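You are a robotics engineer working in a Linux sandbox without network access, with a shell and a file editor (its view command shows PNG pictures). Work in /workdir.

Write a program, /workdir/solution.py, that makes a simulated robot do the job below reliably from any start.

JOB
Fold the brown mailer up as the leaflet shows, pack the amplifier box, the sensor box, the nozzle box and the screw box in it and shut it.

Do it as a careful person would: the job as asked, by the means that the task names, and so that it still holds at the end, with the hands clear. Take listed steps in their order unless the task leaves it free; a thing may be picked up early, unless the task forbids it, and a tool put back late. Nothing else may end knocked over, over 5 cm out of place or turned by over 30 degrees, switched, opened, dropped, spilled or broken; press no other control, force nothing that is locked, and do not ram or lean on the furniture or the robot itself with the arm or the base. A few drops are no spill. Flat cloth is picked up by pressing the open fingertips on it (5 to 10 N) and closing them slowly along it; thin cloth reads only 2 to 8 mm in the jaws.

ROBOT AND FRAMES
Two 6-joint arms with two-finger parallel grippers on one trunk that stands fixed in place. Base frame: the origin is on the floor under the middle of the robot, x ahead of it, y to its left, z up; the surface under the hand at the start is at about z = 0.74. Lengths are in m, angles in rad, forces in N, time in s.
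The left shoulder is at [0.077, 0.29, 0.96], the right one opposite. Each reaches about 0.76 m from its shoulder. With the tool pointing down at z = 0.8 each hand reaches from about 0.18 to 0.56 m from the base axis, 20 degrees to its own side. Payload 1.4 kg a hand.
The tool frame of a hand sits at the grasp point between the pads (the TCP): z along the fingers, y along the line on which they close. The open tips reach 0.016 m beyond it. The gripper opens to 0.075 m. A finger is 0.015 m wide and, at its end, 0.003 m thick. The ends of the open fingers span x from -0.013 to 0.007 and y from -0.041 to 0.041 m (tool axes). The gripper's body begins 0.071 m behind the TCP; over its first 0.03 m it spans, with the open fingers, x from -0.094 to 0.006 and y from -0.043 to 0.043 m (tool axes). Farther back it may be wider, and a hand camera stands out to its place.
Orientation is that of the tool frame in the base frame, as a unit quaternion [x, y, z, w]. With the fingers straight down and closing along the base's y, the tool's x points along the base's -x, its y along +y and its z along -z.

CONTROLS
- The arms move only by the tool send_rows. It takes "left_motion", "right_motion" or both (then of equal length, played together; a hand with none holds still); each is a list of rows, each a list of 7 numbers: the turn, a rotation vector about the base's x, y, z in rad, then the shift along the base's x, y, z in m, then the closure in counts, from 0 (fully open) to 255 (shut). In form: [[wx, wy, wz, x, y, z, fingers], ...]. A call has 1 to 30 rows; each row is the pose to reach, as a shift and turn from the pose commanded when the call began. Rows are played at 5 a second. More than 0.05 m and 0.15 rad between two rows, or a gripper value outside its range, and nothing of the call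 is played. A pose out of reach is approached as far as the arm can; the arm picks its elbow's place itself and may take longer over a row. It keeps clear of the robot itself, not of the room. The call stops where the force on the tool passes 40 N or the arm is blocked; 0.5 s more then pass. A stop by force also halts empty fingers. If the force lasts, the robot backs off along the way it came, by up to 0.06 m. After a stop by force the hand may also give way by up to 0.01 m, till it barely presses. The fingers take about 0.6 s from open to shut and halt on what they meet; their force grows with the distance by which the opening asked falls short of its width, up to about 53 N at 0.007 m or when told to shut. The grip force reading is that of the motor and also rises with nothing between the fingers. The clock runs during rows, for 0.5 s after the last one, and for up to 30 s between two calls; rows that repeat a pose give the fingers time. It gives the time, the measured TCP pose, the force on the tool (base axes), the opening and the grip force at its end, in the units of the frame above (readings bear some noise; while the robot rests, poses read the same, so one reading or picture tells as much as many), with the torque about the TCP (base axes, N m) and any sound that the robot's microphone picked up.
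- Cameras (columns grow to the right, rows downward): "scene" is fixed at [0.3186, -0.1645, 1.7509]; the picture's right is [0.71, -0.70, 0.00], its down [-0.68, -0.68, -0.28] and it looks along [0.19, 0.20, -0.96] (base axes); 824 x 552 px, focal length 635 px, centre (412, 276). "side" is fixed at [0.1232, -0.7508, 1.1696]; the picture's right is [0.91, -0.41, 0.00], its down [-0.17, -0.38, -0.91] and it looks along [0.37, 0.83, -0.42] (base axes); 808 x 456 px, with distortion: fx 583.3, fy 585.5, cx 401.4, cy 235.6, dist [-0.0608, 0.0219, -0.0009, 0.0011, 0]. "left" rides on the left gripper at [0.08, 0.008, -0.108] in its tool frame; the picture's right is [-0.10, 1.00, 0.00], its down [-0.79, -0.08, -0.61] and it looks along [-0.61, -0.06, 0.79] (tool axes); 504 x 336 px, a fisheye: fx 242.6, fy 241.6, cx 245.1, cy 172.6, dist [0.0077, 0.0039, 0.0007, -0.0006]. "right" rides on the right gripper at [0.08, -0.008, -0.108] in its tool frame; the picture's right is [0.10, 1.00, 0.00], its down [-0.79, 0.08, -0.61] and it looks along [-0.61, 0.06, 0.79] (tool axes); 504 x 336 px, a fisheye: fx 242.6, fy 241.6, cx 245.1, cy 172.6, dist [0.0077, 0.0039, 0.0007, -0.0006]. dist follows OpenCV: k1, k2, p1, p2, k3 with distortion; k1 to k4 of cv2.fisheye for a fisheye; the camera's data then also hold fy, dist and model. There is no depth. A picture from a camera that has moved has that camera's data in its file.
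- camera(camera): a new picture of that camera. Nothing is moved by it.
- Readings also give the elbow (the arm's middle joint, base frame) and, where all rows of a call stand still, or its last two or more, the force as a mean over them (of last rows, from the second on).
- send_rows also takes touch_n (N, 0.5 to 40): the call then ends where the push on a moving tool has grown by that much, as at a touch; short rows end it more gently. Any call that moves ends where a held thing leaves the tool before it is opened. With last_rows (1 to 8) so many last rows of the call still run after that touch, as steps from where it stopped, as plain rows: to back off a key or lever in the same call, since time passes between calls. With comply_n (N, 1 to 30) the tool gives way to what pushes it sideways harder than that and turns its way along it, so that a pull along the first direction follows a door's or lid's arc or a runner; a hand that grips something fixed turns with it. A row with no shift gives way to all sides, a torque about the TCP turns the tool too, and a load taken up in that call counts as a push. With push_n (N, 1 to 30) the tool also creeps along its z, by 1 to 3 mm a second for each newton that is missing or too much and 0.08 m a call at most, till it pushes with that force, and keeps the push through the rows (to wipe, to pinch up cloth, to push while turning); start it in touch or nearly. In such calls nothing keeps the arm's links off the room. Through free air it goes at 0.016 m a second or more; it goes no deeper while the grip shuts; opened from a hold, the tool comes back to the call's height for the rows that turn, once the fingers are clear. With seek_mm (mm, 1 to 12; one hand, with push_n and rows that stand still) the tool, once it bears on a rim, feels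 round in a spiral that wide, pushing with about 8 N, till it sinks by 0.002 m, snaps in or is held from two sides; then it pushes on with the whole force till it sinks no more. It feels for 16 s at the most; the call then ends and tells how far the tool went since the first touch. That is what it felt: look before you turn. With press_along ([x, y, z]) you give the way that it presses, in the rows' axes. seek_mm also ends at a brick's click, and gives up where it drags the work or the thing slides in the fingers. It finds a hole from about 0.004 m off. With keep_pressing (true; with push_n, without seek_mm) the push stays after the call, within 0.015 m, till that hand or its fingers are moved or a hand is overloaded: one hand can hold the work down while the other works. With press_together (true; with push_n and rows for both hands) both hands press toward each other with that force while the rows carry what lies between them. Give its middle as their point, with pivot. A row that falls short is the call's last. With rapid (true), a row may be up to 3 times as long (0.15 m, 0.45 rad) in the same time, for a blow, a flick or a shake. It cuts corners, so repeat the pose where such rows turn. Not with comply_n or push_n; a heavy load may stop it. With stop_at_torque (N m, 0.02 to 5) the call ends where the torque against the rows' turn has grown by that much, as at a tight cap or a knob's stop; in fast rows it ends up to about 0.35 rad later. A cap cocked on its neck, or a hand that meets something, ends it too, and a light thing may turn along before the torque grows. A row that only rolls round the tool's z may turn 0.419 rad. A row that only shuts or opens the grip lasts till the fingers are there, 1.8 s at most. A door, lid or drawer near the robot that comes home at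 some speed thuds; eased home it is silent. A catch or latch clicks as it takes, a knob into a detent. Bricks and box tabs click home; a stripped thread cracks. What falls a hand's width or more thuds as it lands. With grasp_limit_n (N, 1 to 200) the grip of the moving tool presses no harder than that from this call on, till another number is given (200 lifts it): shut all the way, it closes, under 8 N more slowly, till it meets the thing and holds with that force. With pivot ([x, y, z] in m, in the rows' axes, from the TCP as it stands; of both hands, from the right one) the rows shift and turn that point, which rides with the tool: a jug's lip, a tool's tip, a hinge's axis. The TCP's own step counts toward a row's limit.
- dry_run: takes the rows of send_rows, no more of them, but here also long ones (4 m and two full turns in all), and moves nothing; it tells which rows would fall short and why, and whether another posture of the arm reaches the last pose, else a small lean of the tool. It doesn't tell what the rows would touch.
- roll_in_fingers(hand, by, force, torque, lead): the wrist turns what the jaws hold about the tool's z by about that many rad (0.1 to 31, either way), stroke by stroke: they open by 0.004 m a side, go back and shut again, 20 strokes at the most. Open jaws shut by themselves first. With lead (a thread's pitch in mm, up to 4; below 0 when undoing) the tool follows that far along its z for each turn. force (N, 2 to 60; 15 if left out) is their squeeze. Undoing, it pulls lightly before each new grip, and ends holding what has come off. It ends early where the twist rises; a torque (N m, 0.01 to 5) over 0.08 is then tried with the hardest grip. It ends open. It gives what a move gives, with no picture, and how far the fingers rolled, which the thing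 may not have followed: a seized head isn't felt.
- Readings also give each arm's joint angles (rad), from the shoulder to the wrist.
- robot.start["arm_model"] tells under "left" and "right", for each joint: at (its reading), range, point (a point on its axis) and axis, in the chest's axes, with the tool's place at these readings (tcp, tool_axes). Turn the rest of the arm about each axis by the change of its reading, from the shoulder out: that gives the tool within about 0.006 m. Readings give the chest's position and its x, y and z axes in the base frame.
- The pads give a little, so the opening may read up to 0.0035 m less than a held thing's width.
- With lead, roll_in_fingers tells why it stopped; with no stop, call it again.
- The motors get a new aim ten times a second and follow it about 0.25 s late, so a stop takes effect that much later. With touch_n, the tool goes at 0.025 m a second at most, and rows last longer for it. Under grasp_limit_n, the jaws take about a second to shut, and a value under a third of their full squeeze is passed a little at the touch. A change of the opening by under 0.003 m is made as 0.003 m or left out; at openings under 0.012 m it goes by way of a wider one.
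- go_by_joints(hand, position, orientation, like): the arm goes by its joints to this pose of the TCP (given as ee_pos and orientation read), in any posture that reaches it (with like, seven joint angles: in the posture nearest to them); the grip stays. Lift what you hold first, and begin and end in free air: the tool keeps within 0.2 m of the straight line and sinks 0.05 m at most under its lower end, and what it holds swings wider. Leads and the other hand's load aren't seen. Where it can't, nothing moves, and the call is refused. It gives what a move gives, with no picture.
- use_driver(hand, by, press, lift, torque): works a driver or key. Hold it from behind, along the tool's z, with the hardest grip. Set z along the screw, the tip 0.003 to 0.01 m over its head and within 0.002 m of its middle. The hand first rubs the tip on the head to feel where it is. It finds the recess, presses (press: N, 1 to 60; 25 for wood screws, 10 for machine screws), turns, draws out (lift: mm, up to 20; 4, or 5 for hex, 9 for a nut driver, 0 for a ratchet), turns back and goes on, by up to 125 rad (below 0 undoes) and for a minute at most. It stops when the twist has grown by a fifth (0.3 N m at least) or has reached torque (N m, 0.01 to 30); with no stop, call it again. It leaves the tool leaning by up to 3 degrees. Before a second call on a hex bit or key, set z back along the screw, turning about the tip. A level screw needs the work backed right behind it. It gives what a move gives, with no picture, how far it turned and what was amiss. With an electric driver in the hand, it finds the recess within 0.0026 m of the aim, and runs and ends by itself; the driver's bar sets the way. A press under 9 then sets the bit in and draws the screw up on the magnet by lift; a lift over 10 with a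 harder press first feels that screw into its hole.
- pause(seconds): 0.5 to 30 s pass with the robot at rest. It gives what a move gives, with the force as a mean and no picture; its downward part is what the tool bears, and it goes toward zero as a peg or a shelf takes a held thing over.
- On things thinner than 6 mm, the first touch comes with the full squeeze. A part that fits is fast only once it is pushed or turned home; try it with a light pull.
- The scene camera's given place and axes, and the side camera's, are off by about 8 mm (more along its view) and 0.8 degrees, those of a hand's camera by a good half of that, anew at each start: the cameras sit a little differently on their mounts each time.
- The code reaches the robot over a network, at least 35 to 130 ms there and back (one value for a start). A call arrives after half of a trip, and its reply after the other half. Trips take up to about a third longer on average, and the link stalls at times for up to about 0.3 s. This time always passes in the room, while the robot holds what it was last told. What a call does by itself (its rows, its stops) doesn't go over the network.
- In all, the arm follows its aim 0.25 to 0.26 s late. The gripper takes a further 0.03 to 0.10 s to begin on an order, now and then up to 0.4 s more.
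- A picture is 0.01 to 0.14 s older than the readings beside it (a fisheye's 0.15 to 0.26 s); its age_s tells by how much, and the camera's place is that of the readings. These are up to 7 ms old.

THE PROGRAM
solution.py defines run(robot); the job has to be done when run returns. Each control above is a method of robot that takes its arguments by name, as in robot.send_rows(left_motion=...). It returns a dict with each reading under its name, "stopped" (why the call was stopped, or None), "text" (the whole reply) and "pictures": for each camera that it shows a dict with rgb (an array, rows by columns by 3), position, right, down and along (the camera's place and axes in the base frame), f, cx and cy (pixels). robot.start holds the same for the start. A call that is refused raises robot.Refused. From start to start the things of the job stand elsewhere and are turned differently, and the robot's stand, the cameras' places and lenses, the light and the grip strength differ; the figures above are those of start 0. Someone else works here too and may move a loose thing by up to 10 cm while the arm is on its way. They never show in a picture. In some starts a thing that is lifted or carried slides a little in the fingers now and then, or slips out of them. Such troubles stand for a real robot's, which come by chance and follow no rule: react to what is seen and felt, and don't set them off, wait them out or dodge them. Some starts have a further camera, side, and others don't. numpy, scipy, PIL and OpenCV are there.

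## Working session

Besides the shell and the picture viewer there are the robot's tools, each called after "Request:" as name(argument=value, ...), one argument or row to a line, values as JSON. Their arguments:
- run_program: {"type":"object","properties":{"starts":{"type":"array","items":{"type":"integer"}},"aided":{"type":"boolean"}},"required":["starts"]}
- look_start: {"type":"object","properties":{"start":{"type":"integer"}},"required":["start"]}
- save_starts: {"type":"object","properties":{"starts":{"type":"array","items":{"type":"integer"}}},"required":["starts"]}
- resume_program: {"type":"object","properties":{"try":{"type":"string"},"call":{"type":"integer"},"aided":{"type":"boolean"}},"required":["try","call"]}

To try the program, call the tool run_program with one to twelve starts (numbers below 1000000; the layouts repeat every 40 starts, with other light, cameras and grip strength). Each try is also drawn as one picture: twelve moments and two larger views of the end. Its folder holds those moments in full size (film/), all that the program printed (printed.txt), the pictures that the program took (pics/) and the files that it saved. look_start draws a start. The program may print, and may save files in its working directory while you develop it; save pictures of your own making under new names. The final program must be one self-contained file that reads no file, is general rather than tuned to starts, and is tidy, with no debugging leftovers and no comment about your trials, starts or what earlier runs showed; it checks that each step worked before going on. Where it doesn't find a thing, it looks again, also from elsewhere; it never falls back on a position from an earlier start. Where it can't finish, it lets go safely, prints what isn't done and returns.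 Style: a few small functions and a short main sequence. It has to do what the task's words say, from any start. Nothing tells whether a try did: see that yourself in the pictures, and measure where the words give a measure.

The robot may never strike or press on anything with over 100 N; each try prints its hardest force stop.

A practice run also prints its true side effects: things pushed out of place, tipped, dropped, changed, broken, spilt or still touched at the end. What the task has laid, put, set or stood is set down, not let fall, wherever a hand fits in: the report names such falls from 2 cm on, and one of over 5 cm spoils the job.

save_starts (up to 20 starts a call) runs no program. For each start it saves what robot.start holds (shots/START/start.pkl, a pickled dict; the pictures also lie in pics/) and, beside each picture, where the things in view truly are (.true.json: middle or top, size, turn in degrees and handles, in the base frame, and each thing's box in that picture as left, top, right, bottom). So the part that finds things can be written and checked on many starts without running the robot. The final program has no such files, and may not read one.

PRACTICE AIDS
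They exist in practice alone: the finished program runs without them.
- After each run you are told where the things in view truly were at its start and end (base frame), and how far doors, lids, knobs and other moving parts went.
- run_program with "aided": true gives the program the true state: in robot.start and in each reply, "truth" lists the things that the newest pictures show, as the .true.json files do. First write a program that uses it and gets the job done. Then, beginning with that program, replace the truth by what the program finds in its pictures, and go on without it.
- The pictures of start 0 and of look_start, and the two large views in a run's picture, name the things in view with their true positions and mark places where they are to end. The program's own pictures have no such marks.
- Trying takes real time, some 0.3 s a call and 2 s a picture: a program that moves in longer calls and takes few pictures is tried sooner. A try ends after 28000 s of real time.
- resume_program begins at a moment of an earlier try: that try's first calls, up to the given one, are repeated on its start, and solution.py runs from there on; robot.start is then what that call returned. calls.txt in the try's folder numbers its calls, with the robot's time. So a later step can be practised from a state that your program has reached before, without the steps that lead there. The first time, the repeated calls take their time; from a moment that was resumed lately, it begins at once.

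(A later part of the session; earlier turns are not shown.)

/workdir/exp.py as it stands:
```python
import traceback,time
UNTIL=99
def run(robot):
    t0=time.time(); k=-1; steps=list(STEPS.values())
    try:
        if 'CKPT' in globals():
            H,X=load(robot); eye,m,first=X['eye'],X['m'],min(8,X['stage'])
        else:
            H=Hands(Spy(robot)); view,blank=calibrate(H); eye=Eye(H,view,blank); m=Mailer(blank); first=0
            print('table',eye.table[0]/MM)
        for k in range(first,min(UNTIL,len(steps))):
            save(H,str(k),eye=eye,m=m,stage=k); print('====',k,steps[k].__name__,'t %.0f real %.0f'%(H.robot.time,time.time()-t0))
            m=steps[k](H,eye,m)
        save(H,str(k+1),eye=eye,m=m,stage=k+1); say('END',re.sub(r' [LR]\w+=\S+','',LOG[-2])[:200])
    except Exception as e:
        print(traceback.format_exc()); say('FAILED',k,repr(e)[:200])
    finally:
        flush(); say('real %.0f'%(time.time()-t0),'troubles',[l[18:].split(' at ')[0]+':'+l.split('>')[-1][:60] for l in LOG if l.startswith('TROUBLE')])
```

```bash
cd /workdir; wc -l src/*.py; cat mk.py; ls runs | tail -5
```

```text
  114 src/a_math.py
  246 src/b_arm.py
  137 src/c_vision.py
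  178 src/d_calib.py
  109 src/dev.py
   65 src/e_model.py
  230 src/f_look.py
  279 src/g_fold.py
  150 src/h_sides.py
  163 src/i_pack.py
  150 src/j_close.py
  157 src/k_main.py
 1978 total
# usage: mk.py exp.py [checkpoint.pkl ...]
import sys,glob,base64,zlib,pickle
s=''.join(open(f).read() for f in sorted(glob.glob('/workdir/src/[a-z]_*.py')))
open('/workdir/lib.py','w').write(s+open('/workdir/src/dev.py').read())
if len(sys.argv)>1:
    s+=open('/workdir/src/dev.py').read()
    if len(sys.argv)>2:
        bs=[open(f,'rb').read() for f in sys.argv[2:]]
        s+=f"CKPT={[base64.b64encode(zlib.compress(b)) for b in bs]!r}\n"; print('resume at call',[pickle.loads(b)['n'] for b in bs])
    s+=open(sys.argv[1]).read(); compile(s,'s','exec'); open('/workdir/solution.py','w').write(s)
098_start7
098_start9
099_start0
100_start0
100_start12
```

```bash
cd /workdir; cat src/j_close.py; cat src/k_main.py; cat exp.py
```

```text
# ---------------------------------------------------------------- wings, flap and lid

def sideways(mailer, side, inward, forward, yaw=90):
    """The attitude of a hand that comes from one side, with its closing line across the front wall."""
    return mailer.place[:3, :3] @ turn([0, -np.radians(forward), 0]) @ attitude(-yaw * side, inward, -90 * side)


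def near_finger(shape, panel, spot, R, side, opening, force):
    """A waypoint on which the finger nearer to the robot pushes a panel on, and into the jaws once it is past upright."""
    push = force * shape.bent({panel: min(shape.angles[panel], 95)}).normal(panel)
    return pose(R, shape.point(panel, *spot) + R[:, 1] * side * opening * MM / 2), opening * MM, push


def front_grip(mailer, arm):
    return pose(sideways(mailer, arm.side, 57, 0), apply(mailer.place, MM * np.array([-54, 48 * arm.side, 47])))


def hold_front(hands, mailer, arm):
    T = front_grip(mailer, arm)
    hands.travel({arm: [(above(back_off(T, 130), 60), 0.03), above(back_off(T, 20), 40)]})
    hands.move({arm: [T, SHUT, T, T, 12 * DOWN]}, speed=0.08)
    check_pinch(arm)


def leave_front(hands, mailer, arm):
    T = front_grip(mailer, arm)
    hands.move({arm: [SLACK, 0.025, above(back_off(T, 40), 15), above(back_off(T, 150), 40)]})


# The lid's angle and the wing's or flap's, the opening, the hand's lean inward and forward, its yaw, and the push.
WING = [(-18, 25, 70, 58, -5, 90, 0), (-18, 55, 60, 58, -5, 90, 1), (-18, 80, 45, 58, -8, 90, 3.5), (-20, 105, 47, 58, -10, 90, 5),
        (-20, 125, 39, 58, -12, 90, 6), (-18, 150, 24, 58, -14, 90, 5), (-16, 178, 3, 58, -14, 90, 2)]
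WING_BACK = [(-14, 150, 30, 58, -14, 90, 0), (-16, 110, 60, 58, -10, 90, 0), (-18, 70, 60, 58, -5, 90, 0)]
WRENCH = [(-26, 28, 2), (-32, 55, 4), (-38, 80, 5), (-42, 104, 5)]
FLAP = [(-30, 35, 60, 30, 15, 90, 0), (-5, 60, 70, 30, 12, 90, 2), (6, 74, 75, 30, 4, 90, 4.5), (10, 88, 72, 30, -5, 90, 6)]


def lid_path(mailer, side, panel, spot, rows):
    return [near_finger(mailer.bent({"lid": lid, panel: angle}), panel, spot, sideways(mailer, side, *attitude_), side, opening, force)
            for lid, angle, opening, *attitude_, force in rows]


def wing_grip(mailer, side, lid, angle):
    shape, wing = mailer.bent({"lid": lid, ("wing", side): angle}), ("wing", side)
    R = shape.frame(wing)[:3, :3] @ turn([0, np.pi / 2, 0]) @ attitude(-90 * side, 55, -90 * side)
    return pose(R, shape.point(wing, 156, 97 * side, 1.5))


def bend_wing(hands, mailer, arm):
    """Pinch a wing and wrench it round, so that it stays about half folded."""
    grip = lambda lid, angle: wing_grip(mailer, arm.side, lid, angle)
    first, last = grip(mailer.angles["lid"], 0), grip(-18, 60)
    hands.travel({arm: [(above(back_off(first, 130), 20), OPEN), back_off(first, 60)]})
    hands.move({arm: [first, 0.03, SHUT, first, *[grip(-18, angle) for angle in (20, 45, 70, 92, 112)]]})
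    dbg(hands, 'wrenched', ('side', arm.name))
    hands.move({arm: [grip(-18, 85), last, 0.045, back_off(last, 75)]})


def flatten_wing(hands, mailer, arm):
    """Pinch a half folded wing flat on the lid, from where it springs back to a right angle."""
    side = arm.side
    path, back = (lid_path(mailer, side, ("wing", side), (166, 114 * side), rows) for rows in (WING, WING_BACK))
    first, last = path[0][0], back[-1][0]
    hands.travel({arm: [(back_off(first, 50), 0.07)]})
    hands.move({arm: path}, speed=0.08)
    dbg(hands, 'flat')
    hands.move({arm: back + [back_off(last, 60), above(back_off(last, 130), 40)]})


def squared(mailer):
    """The mailer with upright walls and the lid's slope as it was seen."""
    seen = mailer.angles
    return Mailer(mailer.place, {"front": 90, "back": 90, "lid": seen["back"] + seen["lid"] - 90, "flap": seen["flap"]})


def fold_wing(hands, mailer, arm):
    mailer, holder = squared(mailer), hands.other(arm)
    hold_front(hands, mailer, holder)
    bend_wing(hands, mailer, arm)
    flatten_wing(hands, mailer, arm)
    leave_front(hands, mailer, holder)


def bend_flap(hands, mailer, arm):
    """Pinch the tuck flap and wrench it round, so that it stays about half folded."""
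    def grip(lid, flap, force=0):
        shape, R = mailer.bent({"lid": lid, "flap": flap}), sideways(mailer, arm.side, 28, np.clip(lid + flap, 0, 62))
        return pose(R, shape.point("flap", 232, 33 * arm.side, 1.5)), -force * shape.normal("lid")

    first, last = grip(mailer.angles["lid"], mailer.angles["flap"])[0], grip(-32, 60)[0]
    hands.travel({arm: [(above(back_off(first, 90), 10), OPEN), back_off(first, 60)]})
    hands.move({arm: [first, 0.03, SHUT, *[grip(*row) for row in WRENCH]]})
    dbg(hands, 'wrenched')
    check_pinch(arm)
    hands.move({arm: [(last, SLACK), 0.05, back_off(last, 70)]})


def v_grip(mailer, side, lid, flap):
    """The pose and opening with which the fingertips hold lid and flap in a V, and the lid's frame."""
    shape, R = mailer.bent({"lid": lid, "flap": flap}), sideways(mailer, side, 30, 0.8 * (lid - 29))
    tip, across = shape.point("flap", 254, 30 * side), side * R[:, 1]
    opening = (shape.point("lid", 217, 0) - tip) @ shape.normal("lid") / (across @ shape.normal("lid"))
    return pose(R, tip + across * opening / 2 - 0.004 * R[:, 0]), opening, shape.frame("lid")


def form_v(hands, mailer, arm):
    """Pull the flap down and pinch it against the lid, in a V so narrow that it cannot slip out."""
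    path = lid_path(mailer, arm.side, "flap", (254, 30 * arm.side), FLAP)
    hands.travel({arm: [(above(path[0][0], 45), 0.06)]})
    hands.move({arm: path}, speed=0.08)
    dbg(hands, 'pulled')
    steps = [v_grip(mailer, arm.side, *angles) for angles in ((15, 104), (19, 120), (22, 136))]
    keep_up(hands, arm, steps, (-6, 0, 0), (-11, 0, -3), (0, 0, 10))
    dbg(hands, 'V')
    hands.move({arm: [along(steps[-1][2], -3, 0, 3)]})


def push_down_path(mailer, side):
    """The path on which the finger on the flap lets go and the other one pushes the lid shut."""
    path = []
    for lid, opening, forward, force in ((71, 43, 22, 4), (73, 56, 2, 5), (82, 62, -12, 6), (90, 62, -14, 8), (90, 62, -14, 12)):
        shape, R = mailer.bent({"lid": lid}), sideways(mailer, side, 25, forward)
        finger = shape.point("lid", 178, 30 * side)
        path.append((pose(R, finger - R[:, 1] * side * opening * MM / 2), opening * MM, force * shape.normal("lid")))
    return path


def shut_lid(hands, mailer, arm):
    """Swing the lid down with its flap held in, till that is behind the front wall."""
    mailer, holder = squared(mailer), hands.other(arm)
    hold_front(hands, mailer, holder)
    bend_flap(hands, mailer, arm)
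    form_v(hands, mailer, arm)
    leave_front(hands, mailer, holder)
    keep_up(hands, arm, [v_grip(mailer, arm.side, lid, 135) for lid in range(30, 71, 10)], (-3, 0, 4), (-4, 0, 0), (-2, 0, 12))
    dbg(hands, 'in')
    hands.move({arm: push_down_path(mailer, arm.side)}, speed=0.05)
    dbg(hands, 'shut')
    hands.pause(10)
    hands.move({arm: [SLACK, above(arm.goal, 10)]}, speed=0.03)


def press_lid(hands, mailer, arm):
    T = at(mailer.place, -30, 0, 61, -90 * arm.side, 20, -90 * arm.side)
    follow(hands, {arm: press_path(T, 12 * DOWN)}, 0.05)
    dbg(hands, 'pressed')
    hands.pause(10)
    hands.move({arm: [SLACK, above(T, 10)]}, speed=0.03)


# ---------------------------------------------------------------- the job

def pair(name, degrees):
    return {(name, side): degrees for side in (1, -1)}


def ears(side, front=90, back=90):
    return {("front ear", side): front, ("back ear", side): back}


def side_wall(side, outer=90, top=90, inner=90):
    return {("outer", side): outer, ("top", side): top, ("inner", side): inner}


FLAT = {}
BACK_UP = {"back": 95, "lid": -23} | pair("back ear", -44)
WALLS_UP = BACK_UP | {"front": 97} | pair("front ear", -44)
EARS_IN = {"front": 90, "back": 90, "lid": -22} | ears(1) | ears(-1)
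OPEN_BOX = EARS_IN | side_wall(1) | side_wall(-1)
WINGS_IN = OPEN_BOX | pair("wing", 90)


def work(hands, eye, mailer, step, arguments, shapes, from_side=False, tolerance=28):
    """Do a step till the mailer is seen in the first of these shapes. The others are those
    that it may have if the step fails; the last is the one that it had before."""
    folded = [name for name, angle in shapes[0].items() if angle - shapes[-1].get(name, 0) > 30]
    for _ in range(4):
        done = attempt(hands, step, mailer, *arguments)
        mailer = eye.mailer(mailer.place, *shapes, from_side=from_side)
        if done and all(mailer.angles[name] > shapes[0][name] - tolerance for name in folded):
            return mailer
    raise Failed("it does not stay folded")


def make_room(hands, eye, mailer):
    """Set aside the boxes that lie where the mailer is folded."""
    zones, moved = busy_zones(mailer.place, *eye.places), set()
    for _ in range(12):
        boxes = eye.boxes(SLOTS)
        check(len(boxes) == len(SLOTS), "not all boxes were found")
        names = [name for name in in_the_way(hands, zones, boxes) if name not in moved or room(zones, boxes[name][:2, 3]) < 0]
        if not names:
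            return eye.mailer(mailer.place, FLAT)
        name, box = names[0], boxes[names[0]]
        for_other_hand = eye.places[1][0, 3] + 0.03, -0.08 * np.sign(box[1, 3])
        if set_aside(hands, eye, name, box, parking_places(eye, zones, name, boxes) + [for_other_hand]):
            moved.add(name)
    raise Failed("the boxes are still in the way")


def lay_sideways(hands, eye, mailer):
    """Drag the blank to its first work place, turning it by 50 degrees at a time."""
    place = eye.places[0]
    for _ in range(12):
        if np.less(gap(mailer.place, place), [0.018, 0.08]).all():
            return mailer
        goal = between(mailer.place, place, min(1, np.radians(50) / (gap(mailer.place, place)[1] + 1e-9)))
        attempt(hands, stroke, mailer.place, goal, eye.table[0][0] + 0.02)
        mailer = eye.mailer(between(mailer.place, goal, 0.66), FLAT)
    raise Failed("the blank does not follow the fingers")


def lay_upright(hands, eye, mailer, shape):
    """Carry the mailer to its second work place, unless it lies there."""
    place = eye.places[1]
    for _ in range(4):
        if np.less(gap(mailer.place, place), [0.03, 0.2]).all():
            return mailer
        done = attempt(hands, carry, mailer, place, lid_and_front_hand(hands, mailer)[0])
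        mailer = eye.mailer(place if done else mailer.place, shape)
    raise Failed("the mailer could not be carried")


def raise_back(hands, eye, mailer):
    return work(hands, eye, mailer, fold_back, [], [BACK_UP, {"back": 35, "lid": 10}, FLAT])


def raise_front(hands, eye, mailer):
    shapes = [WALLS_UP, BACK_UP | {"front": 40}, BACK_UP]
    mailer = work(hands, eye, mailer, start_front, [], shapes[1:], tolerance=17)
    return work(hands, eye, mailer, fold_front, [], shapes)


def turn_ears_in(hands, eye, mailer):
    before = WALLS_UP | {"front": 82, "back": 82}
    mailer = lay_upright(hands, eye, mailer, WALLS_UP)
    for arm in hands.both:
        shapes = [before | ears(arm.side, *angles) for angles in product((90, -44), repeat=2)]
        mailer, before = work(hands, eye, mailer, fold_ears, [arm], shapes), shapes[0]
    return mailer


def roll_sides(hands, eye, mailer):
    before = EARS_IN
    for arm in (hands.right, hands.left):
        mailer = lay_upright(hands, eye, mailer, before)
        shapes = [before | side_wall(arm.side, *angles) for angles in ((90, 90, 90), (45, 45, 20), (12, 4, 12))]
        mailer, before = work(hands, eye, mailer, roll_side, [arm, hands.clicks], shapes), shapes[0]
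    return mailer


def pack_box(hands, eye, mailer, name):
    put = False
    for _ in range(5):
        box = eye.boxes([name]).get(name)
        check(put or box is not None, f"the {name} box was not found")
        if box is None or within(rectangle(mailer.place, -54, 54, 90), box[:2, 3]) > 0:
            return mailer
        put = stow(hands, eye, mailer, name, box)
        mailer = eye.mailer(mailer.place, OPEN_BOX, OPEN_BOX | {"lid": 5})
        if eye.packed(mailer, name):
            return mailer
    raise Failed(f"the {name} box could not be put in")


def pack(hands, eye, mailer):
    mailer = lay_upright(hands, eye, mailer, OPEN_BOX)
    for name in SLOTS:
        mailer = pack_box(hands, eye, mailer, name)
    return mailer


def turn_wings_in(hands, eye, mailer):
    before = OPEN_BOX
    for arm in (hands.right, hands.left):
        shapes = [before | {("wing", arm.side): angle} for angle in (90, 0)]
        mailer, before = work(hands, eye, mailer, fold_wing, [arm], shapes, tolerance=16), shapes[0]
    return mailer


def shut(hands, eye, mailer):
    shapes = [WINGS_IN | {"lid": lid, "flap": flap} for lid, flap in ((90, 90), (77, 99), (48, 58), (15, 58), (-20, 58), (-22, 0))]
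    mailer = work(hands, eye, mailer, shut_lid, [hands.left], shapes, from_side=True, tolerance=22)
    return work(hands, eye, mailer, press_lid, [hands.left], shapes, from_side=True, tolerance=5)


STEPS = {"making room": make_room, "turning the blank": lay_sideways, "the back wall": raise_back,
         "the front wall": raise_front, "the ears": turn_ears_in, "the side walls": roll_sides,
         "packing the boxes": pack, "the lid's wings": turn_wings_in, "shutting the lid": shut}


def run(robot):
    hands, undone = Hands(robot), dict(STEPS)
    try:
        view, blank = calibrate(hands)
        eye, mailer = Eye(hands, view, blank), Mailer(blank)
        for name, step in STEPS.items():
            mailer = step(hands, eye, mailer)
            del undone[name]
        print("The mailer is folded, packed and shut.")
    except Failed as trouble:
        with suppress(Failed):
            draw_back(hands)
            park(hands)
        print(f"Gave up: {trouble}. Not done: {', '.join(undone)}.")
import traceback,time
UNTIL=99
def run(robot):
    t0=time.time(); k=-1; steps=list(STEPS.values())
    try:
        if 'CKPT' in globals():
            H,X=load(robot); eye,m,first=X['eye'],X['m'],min(8,X['stage'])
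        else:
            H=Hands(Spy(robot)); view,blank=calibrate(H); eye=Eye(H,view,blank); m=Mailer(blank); first=0
            print('table',eye.table[0]/MM)
        for k in range(first,min(UNTIL,len(steps))):
            save(H,str(k),eye=eye,m=m,stage=k); print('====',k,steps[k].__name__,'t %.0f real %.0f'%(H.robot.time,time.time()-t0))
            m=steps[k](H,eye,m)
        save(H,str(k+1),eye=eye,m=m,stage=k+1); say('END',re.sub(r' [LR]\w+=\S+','',LOG[-2])[:200])
    except Exception as e:
        print(traceback.format_exc()); say('FAILED',k,repr(e)[:200])
    finally:
        flush(); say('real %.0f'%(time.time()-t0),'troubles',[l[18:].split(' at ')[0]+':'+l.split('>')[-1][:60] for l in LOG if l.startswith('TROUBLE')])
```

```bash
cd /workdir; cat src/b_arm.py; sed -n 1,140p src/g_fold.py
```

```text
# ---------------------------------------------------------------- arms

JOINTS = [0, 1, 3, 4, 5, 6]
ELBOW, LEAST_BEND = 2, 0.38
STIFFNESS = np.array([78.0, 75, 65, 11, 11, 10])
SLACK = np.zeros(3)
OUT_OF_REACH = "out of reach"
TO_TIP = pose(p=[0, 0, TIP])
FINGERTIPS, PALM = np.zeros(3), MM * np.array([6, 0, -87])
CUBE = np.array(list(product((-1, 1), repeat=3)))
HAND = [MM * np.array([(x, side * y, z) for x, y, z in corners for side in (1, -1)]) for corners in (
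    [(-10, 45, 4), (10, 45, 4), (-105, 55, -65), (15, 55, -65), (-105, 55, -130), (15, 55, -130)],
    [(0, 28, -105), (108, 28, -105), (0, 28, -165), (108, 28, -165)],
    [(x, 60, z) for x in (-125, 35) for z in (-120, -225)])]


class Arm:
    """One arm: its kinematics, what is known of its errors, and what it was last told."""

    def __init__(self, name, start):
        model, chest = start["arm_model"][name], np.array(start["chest position"])
        self.name, self.side = name, SIDES[name]
        self.home = np.array(model["at"])[JOINTS]
        self.limits = np.array(model["range"])[JOINTS]
        self.limits[ELBOW, 0] = LEAST_BEND
        self.points = np.array(model["point"])[JOINTS] + chest
        self.axes = np.array([unit(model["axis"][j]) for j in JOINTS])
        self.tool = pose(square(np.transpose(model["tool_axes"])), model["tcp"] + chest) @ TO_TIP
        self.offset, self.base = np.zeros(6), np.eye(4)
        self.friction = np.radians([0.2, 0.78, 0.45, 0.4, 0.45, 0.35])
        self.mount = self.lens = None
        self.lost, self.lapsed, self.bearing = True, False, FINGERTIPS
        self.read(start)
        self.opening = self.width
        self.rebase()

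    def read(self, reply):
        n = self.name
        self.reading = pose(Rotation.from_quat(reply[n + "_orientation"]).as_matrix(),
                            reply[n + "_ee_pos"]) @ TO_TIP
        self.joints = self.invert(self.reading, np.array(reply[n + "_joint angles"])[JOINTS], -np.inf, np.inf)[0]
        self.width = reply[n + "_gripper_width"]
        self.force = np.array(reply.get(n + "_mean force", reply[n + "_force"]))

    def rebase(self):
        """Take the place where the arm is for the one it was told to go to."""
        self.aim, self.lead, self.push = self.reading, np.zeros(6), SLACK
        self.goal_joints = self.joints + self.offset
        self.goal = self.true_pose()

    def state(self):
        return self.goal, self.opening, self.push

    def chain(self, q):
        """The tips' pose, and each joint's axis and a point on it."""
        R, t, axes, points = np.eye(3), np.zeros(3), [], []
        for axis, point, angle in zip(self.axes, self.points, q - self.home):
            axes.append(R @ axis)
            points.append(R @ point + t)
            r = turn(axis * angle)
            t, R = t + R @ (point - r @ point), R @ r
        return pose(R, t) @ self.tool, np.array(axes), np.array(points)

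    def forward(self, q):
        return self.base @ self.chain(q)[0]

    def true_pose(self):
        return self.forward(self.joints + self.offset)

    def solids(self):
        """Convex bodies that hold the arm as it stands."""
        tips, _, points = self.chain(self.joints + self.offset)
        joints = points[1:5, None] + 0.045 * CUBE
        links = [np.r_[a, b] for a, b in zip(joints, joints[1:])]
        return [apply(self.base, solid) for solid in links + [apply(tips, part) for part in HAND]]

    def solve(self, T, *seeds):
        """Joint angles for a true pose, and by how much they miss it."""
        low, high = (self.limits + self.offset[:, None] + [0.02, -0.02]).T
        best = None, np.inf
        for q in seeds or (self.goal_joints, self.home):
            if best[1] > MM:
                found = self.invert(inverse(self.base) @ T, q, low, high)
                best = found if found[1] < 0.8 * best[1] else best
        return best

    def invert(self, T, q, low, high):
        for _ in range(40):
            now, axes, points = self.chain(q)
            error = np.r_[T[:3, 3] - now[:3, 3], 0.1 * turn_of(T[:3, :3] @ now[:3, :3].T)]
            if np.linalg.norm(error) < 5e-5:
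                break
            J = np.r_[np.cross(axes, now[:3, 3] - points).T, 0.1 * axes.T]
            for _ in range(2):
                step = J.T @ np.linalg.solve(J @ J.T + 2e-5 * np.eye(6), error)
                J = J * ~(((q <= low) & (step < 0)) | ((q >= high) & (step > 0)))
            new = np.clip(q + step * min(1, 0.4 / (np.abs(step).max() + 1e-9)), low, high)
            if np.abs(new - q).max() < 1e-4:
                break
            q = new
        return q, np.linalg.norm(error)

    def order(self, q, push=SLACK):
        """The pose to command so that the soft joints come to q and the tips push as asked."""
        self.lead = np.clip(self.lead + 3 * (q - self.goal_joints), -self.friction, self.friction)
        self.goal_joints, self.push = q, push
        tips, axes, points = self.chain(q)
        told = q - self.offset + self.lead + np.cross(axes, apply(tips, self.bearing) - points) @ push / STIFFNESS
        return self.chain(np.clip(told, *(self.limits + [0.004, -0.004]).T))[0]


def row_between(start, T, opening):
    shift = (T @ inverse(TO_TIP))[:3, 3] - (start @ inverse(TO_TIP))[:3, 3]
    counts = np.clip(255 * (1 - opening / OPEN), 0, 255)
    return [*map(float, turn_of(T[:3, :3] @ start[:3, :3].T)), *map(float, shift), float(counts)]


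class Hands:
    """Moves both arms along paths of true poses."""

    def __init__(self, robot):
        self.robot = robot
        self.left, self.right = (Arm(name, robot.start) for name in SIDES)
        self.both = self.left, self.right
        self.clicks = 0

    def other(self, arm):
        return self.right if arm is self.left else self.left

    def call(self, control, **arguments):
        try:
            reply = getattr(self.robot, control)(**arguments)
        except self.robot.Refused as refusal:
            raise Failed(str(refusal)) from refusal
        for arm in self.both:
            arm.read(reply)
        self.clicks += reply["text"].count("click")
        return reply

    def pause(self, seconds=0.5):
        self.call("pause", seconds=seconds)

    def picture(self, name):
        return self.robot.camera(camera=name)["pictures"][name]

    def jump(self, arm, T):
        """Go to a pose by the joints; this also makes the commanded pose known."""
        q, _ = arm.solve(T)
        aim = arm.order(q)
        tcp = aim @ inverse(TO_TIP)
        reply = self.call("go_by_joints", hand=arm.name, position=tcp[:3, 3].tolist(),
                          orientation=Rotation.from_matrix(tcp[:3, :3]).as_quat().tolist(),
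                          like=np.insert(q - arm.offset, 2, 0).tolist())
        arm.aim, arm.goal, arm.lost = aim, T, bool(reply["stopped"])
        if arm.lost:
            arm.rebase()
            raise Stopped(reply["stopped"])

    def travel(self, paths, speed=0.2, **options):
        """Move briskly through free air, by the joints where the straight way is barred.
        An arm whose commanded pose was lost at a stop gets it anew."""
        ends = {arm: reduce(waypoint, path, arm.state()) for arm, path in paths.items()}
        try:
            self.move(paths, speed=speed, spin=0.7, **options)
        except OutOfReach:
            for arm, (T, _, _) in ends.items():
                self.jump(arm, T)
            self.move({arm: [end] for arm, end in ends.items()}, **options)
        for arm in paths:
            if arm.lost:
                self.jump(arm, arm.goal)

    def move(self, paths, speed=0.12, spin=0.55, **options):
        """paths maps arms to lists of waypoints. A waypoint is a pose, an opening, a push, or a
        tuple of such; what it leaves out stays. The arms pass their waypoints together."""
        steps = {arm: [] for arm in paths}
        last = {arm: arm.state() for arm in paths}
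        for i in range(max(map(len, paths.values()))):
            ahead, count = {}, 1
            for arm, path in paths.items():
                ahead[arm] = waypoint(last[arm], path[i]) if i < len(path) else last[arm]
                (A, a, f), (B, b, g) = last[arm], ahead[arm]
                distance, angle = gap(A, B)
                count = max(count, 5 * distance / speed, 5 * angle / spin, abs(b - a) / 0.02,
                            np.linalg.norm(g - f) / 4)
            count = int(np.ceil(count - 1e-6))
            for arm in paths:
                (A, a, f), (B, b, g) = last[arm], ahead[arm]
                steps[arm] += [(between(A, B, t), a + (b - a) * t, f + (g - f) * t)
                               for t in np.arange(1, count + 1) / count]
            last = ahead
        self.play(steps, **options)

    def play(self, steps, carrying=False, **options):
        """Send the steps as rows. An idle arm that lost its push at a stop gets it back."""
        rows = [{arm: (arm.order(arm.solve(T)[0], push), opening) for arm, (T, opening, push) in zip(steps, step)}
                for step in zip(*steps.values())]
        for arm in steps:
            arm.goal, arm.lapsed = steps[arm][-1][0], False
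        while rows:
            held = {arm: (arm.order(arm.goal_joints, arm.push), arm.opening) for arm in self.both if arm.lapsed}
            rows = [held | row for row in rows]
            rows = short_rows([{arm: (arm.aim, arm.opening) for arm in rows[0]}] + rows)
            batch = rows[:30]
            reply = self.call("send_rows", **options, **{
                arm.name + "_motion": [row_between(arm.aim, *row[arm]) for row in batch] for arm in batch[0]})
            stopped, short = reply["stopped"], reply["text"].partition(OUT_OF_REACH)[2]
            row = re.search(r"row (\d+)", stopped or short)
            done = min(int(row[1]), len(batch)) if row else len(batch)
            for arm, (aim, opening) in batch[done - 1].items():
                arm.aim, arm.opening, arm.lapsed = aim, opening, False
            for arm in self.both:
                if stopped or f"{arm.name} hand {OUT_OF_REACH}" in reply["text"]:
                    arm.aim, arm.lost, arm.lapsed = arm.reading, True, arm not in steps and arm.push.any()
            if shortfall(short) > 0.015 or stopped and (carrying or "left the tool" not in stopped):
                for arm in steps:
                    if arm.aim is arm.reading:
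                        arm.rebase()
                    else:
                        arm.goal = arm.true_pose()
                raise Stopped(stopped) if stopped else OutOfReach("a pose is out of reach")
            rows = rows[done:] or rows[-1:] * bool(stopped)


def shortfall(text):
    miss = re.search(r"short by ([\d.]+) m and ([\d.]+) rad", text)
    return float(miss[1]) + 0.1 * float(miss[2]) if miss else np.inf if text else 0


def short_rows(rows):
    """The rows after the first, with more put in where the steps are too long."""
    out = []
    for last, row in zip(rows, rows[1:]):
        parts = max(int(np.ceil(max(d / 0.042, a / 0.14, 1e-6))) for d, a in (gap(last[arm][0], row[arm][0]) for arm in row))
        out += [{arm: (between(last[arm][0], T, k / parts), opening) for arm, (T, opening) in row.items()}
                for k in range(1, parts + 1)]
    return out


def waypoint(last, item):
    state = list(last)
    for part in item if isinstance(item, tuple) else (item,):
        state[(1, 2, 0)[np.ndim(part)]] = part
    return tuple(state)


# ---------------------------------------------------------------- folding

DOWN = np.array([0, 0, -1.0])


def at(frame, x, y, z, yaw=0, lean=0, toward=0, pad=0.0):
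    """A hand's pose in a frame, in mm and degrees. With pad, the place is that of the point so
    far along the closing line, as a rule one fingertip."""
    return frame @ pose(attitude(yaw, lean, toward), MM * np.array([x, y, z])) @ pose(p=[0, -pad * MM, 0])


def along(frame, *force):
    return frame[:3, :3] @ np.array(force, float)


def turned(frame, degrees):
    return frame @ pose(turn([0, 0, np.radians(degrees)]))


def above(T, height):
    return shifted(T, [0, 0, height * MM])


def at_least(T, height):
    """A pose, raised if it is less than this high over the table."""
    return shifted(T, [0, 0, max(0.0, TABLE + height - T[2, 3])])


def landing(T):
    """The last centimetre of a way down, in steps short enough for a soft touch."""
    return [above(T, height) for height in (14, 11, 8, 5, 2.5, 0)]


def edge_lift(R, side, shapes, panel, spot, hinge, squeeze, opening=OPEN):
    """The path on which an open hand's outer pad bears on a flat panel's edge and carries it up.
    shapes are the mailers that it passes through."""
    def hand(shape, out=0.0):
        return pose(R, shape.point(panel, *spot) + out * MM * shape.outward(panel) - R[:, 1] * side * opening / 2)

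    first, inward = shapes[0], -shapes[0].outward(panel)
    path = [(above(hand(first, 7), 50), opening), *landing(hand(first, 7)), 3 * DOWN,
            (hand(first), 0.6 * squeeze * inward + 3 * DOWN), (hand(first, -2), squeeze * inward + 2 * DOWN)]
    path += [(hand(shape, -2), squeeze * unit((hinge - shape.point(panel, *spot)) * [1, 1, 0.6]))
             for shape in shapes[1:]]
    return path + [SLACK, hand(shapes[3], 25)]


def follow(hands, paths, speed=0.07):
    """Go to the paths' beginnings briskly and follow them with care."""
    hands.travel({arm: path[:1] for arm, path in paths.items()})
    hands.move({arm: path[1:] for arm, path in paths.items()}, speed=speed)


def keep_up(hands, arm, steps, push, least, most):
    """Take the fingers through steps against a crease, each a pose, an opening and the pushed panel's frame.
    The joints are soft, so the push, counted in that frame, is adjusted till the fingers keep up."""
    for T, opening, frame in steps:
        for _ in range(4):
            hands.move({arm: [(T, opening, along(frame, *push))]}, speed=0.07)
            lag = (T - arm.true_pose())[:3, 3] @ frame[:3, :3]
            print('   keep', np.array(push), lag / MM)
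            push, before = np.clip(push + 180 * lag, least, most), push
            if np.linalg.norm(push - before) < 1:
                break
        check(lag[2] < 0.015, "the card does not give way")


def tip_in(mailer, arm):
    """Where the fingertips are in the mailer's frame, in mm."""
    return apply(inverse(mailer.place), arm.true_pose()[:3, 3]) / MM


def check_pinch(arm):
    check(0.001 < arm.width < 0.006, "the card is not between the fingers")


def press_path(T, push):
    return [(above(T, 70), SHUT), *landing(T), push]


def drag(hands, points, places, force=7):
    """Press each hand's shut fingers on a point of the mailer and take it through these places."""
    paths = {}
    for arm, point in points.items():
        R = attitude(-90 * arm.side, 20, -90 * arm.side)
        track = [pose(R, apply(place, np.r_[point, CARD + MM])) for place in places]
        down = np.array([0, 0, -force])
        paths[arm] = press_path(track[0], down)
        paths[arm] += [(B, down + 0.55 * force * unit(B[:3, 3] - A[:3, 3])) for A, B in zip(track, track[1:])]
        paths[arm] += [track[-1], down, SLACK, above(track[-1], 70)]
    follow(hands, paths, 0.08)


SPOTS = MM * np.array([(u, side * v) for u, v in ((-83, 115), (83, 115), (0, 135), (0, 180), (175, 105), (240, 50))
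                       for side in (1, -1)])


def stroke(hands, start, goal, near):
    """Drag the flat blank from one place toward another. The fingers hold best on small panels
    far from the middle."""
    places = [between(start, goal, t) for t in np.linspace(0, 1, 7)]
    tracks = np.array([apply(place, np.c_[SPOTS, np.zeros(len(SPOTS))]) for place in places])
    beyond = np.maximum(0, near - tracks[..., 0].min(0)) + np.maximum(0, tracks[..., 0].max(0) - 0.56)
    drag(hands, {arm: SPOTS[np.argmax((arm.side * tracks[..., 1]).min(0) - 10 * beyond)] for arm in hands.both}, places)


def touch(shape, panel, spot, R, force=0, drag=0):
    """A waypoint on which shut fingers push a panel on, sliding toward its crease if there is drag."""
    return pose(R, shape.point(panel, *spot)), force * (shape.normal(panel) - drag * shape.outward(panel))


def back_off(T, by):
    return T @ pose(p=[0, 0, -by * MM])


# ---------------------------------------------------------------- back and front wall, lid to one side

# The wall's angle, the hand's lean, its push and the share of that which goes into friction.
FLATTEN = [(140, 27, 13, 0.45), (147, 22, 22, 0.45)]
EASE = [(138, 27, 6, 0.45), (125, 35, 2, 0.45), (105, 45, 0, 0), (80, 55, 0, 0), (55, 58, 0, 0)]


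def lid_and_front_hand(hands, mailer):
    return (hands.left, hands.right) if mailer.place[1, 0] > 0 else (hands.right, hands.left)


def facing(mailer, yaw, lean, toward):
    """A hand's attitude, counted from the mailer's axis that points away from the robot."""
    return turned(mailer.place, -90 * np.sign(mailer.place[1, 0]))[:3, :3] @ attitude(yaw, lean, toward)


def inward(mailer, arm, lean):
    return facing(mailer, 0, lean, -90 * arm.side)


def wall_arc(mailer, arm, wall, spot, rows):
    return [touch(mailer.bent({wall: angle}), wall, spot, inward(mailer, arm, lean), force, drag)
            for angle, lean, force, drag in rows]
```

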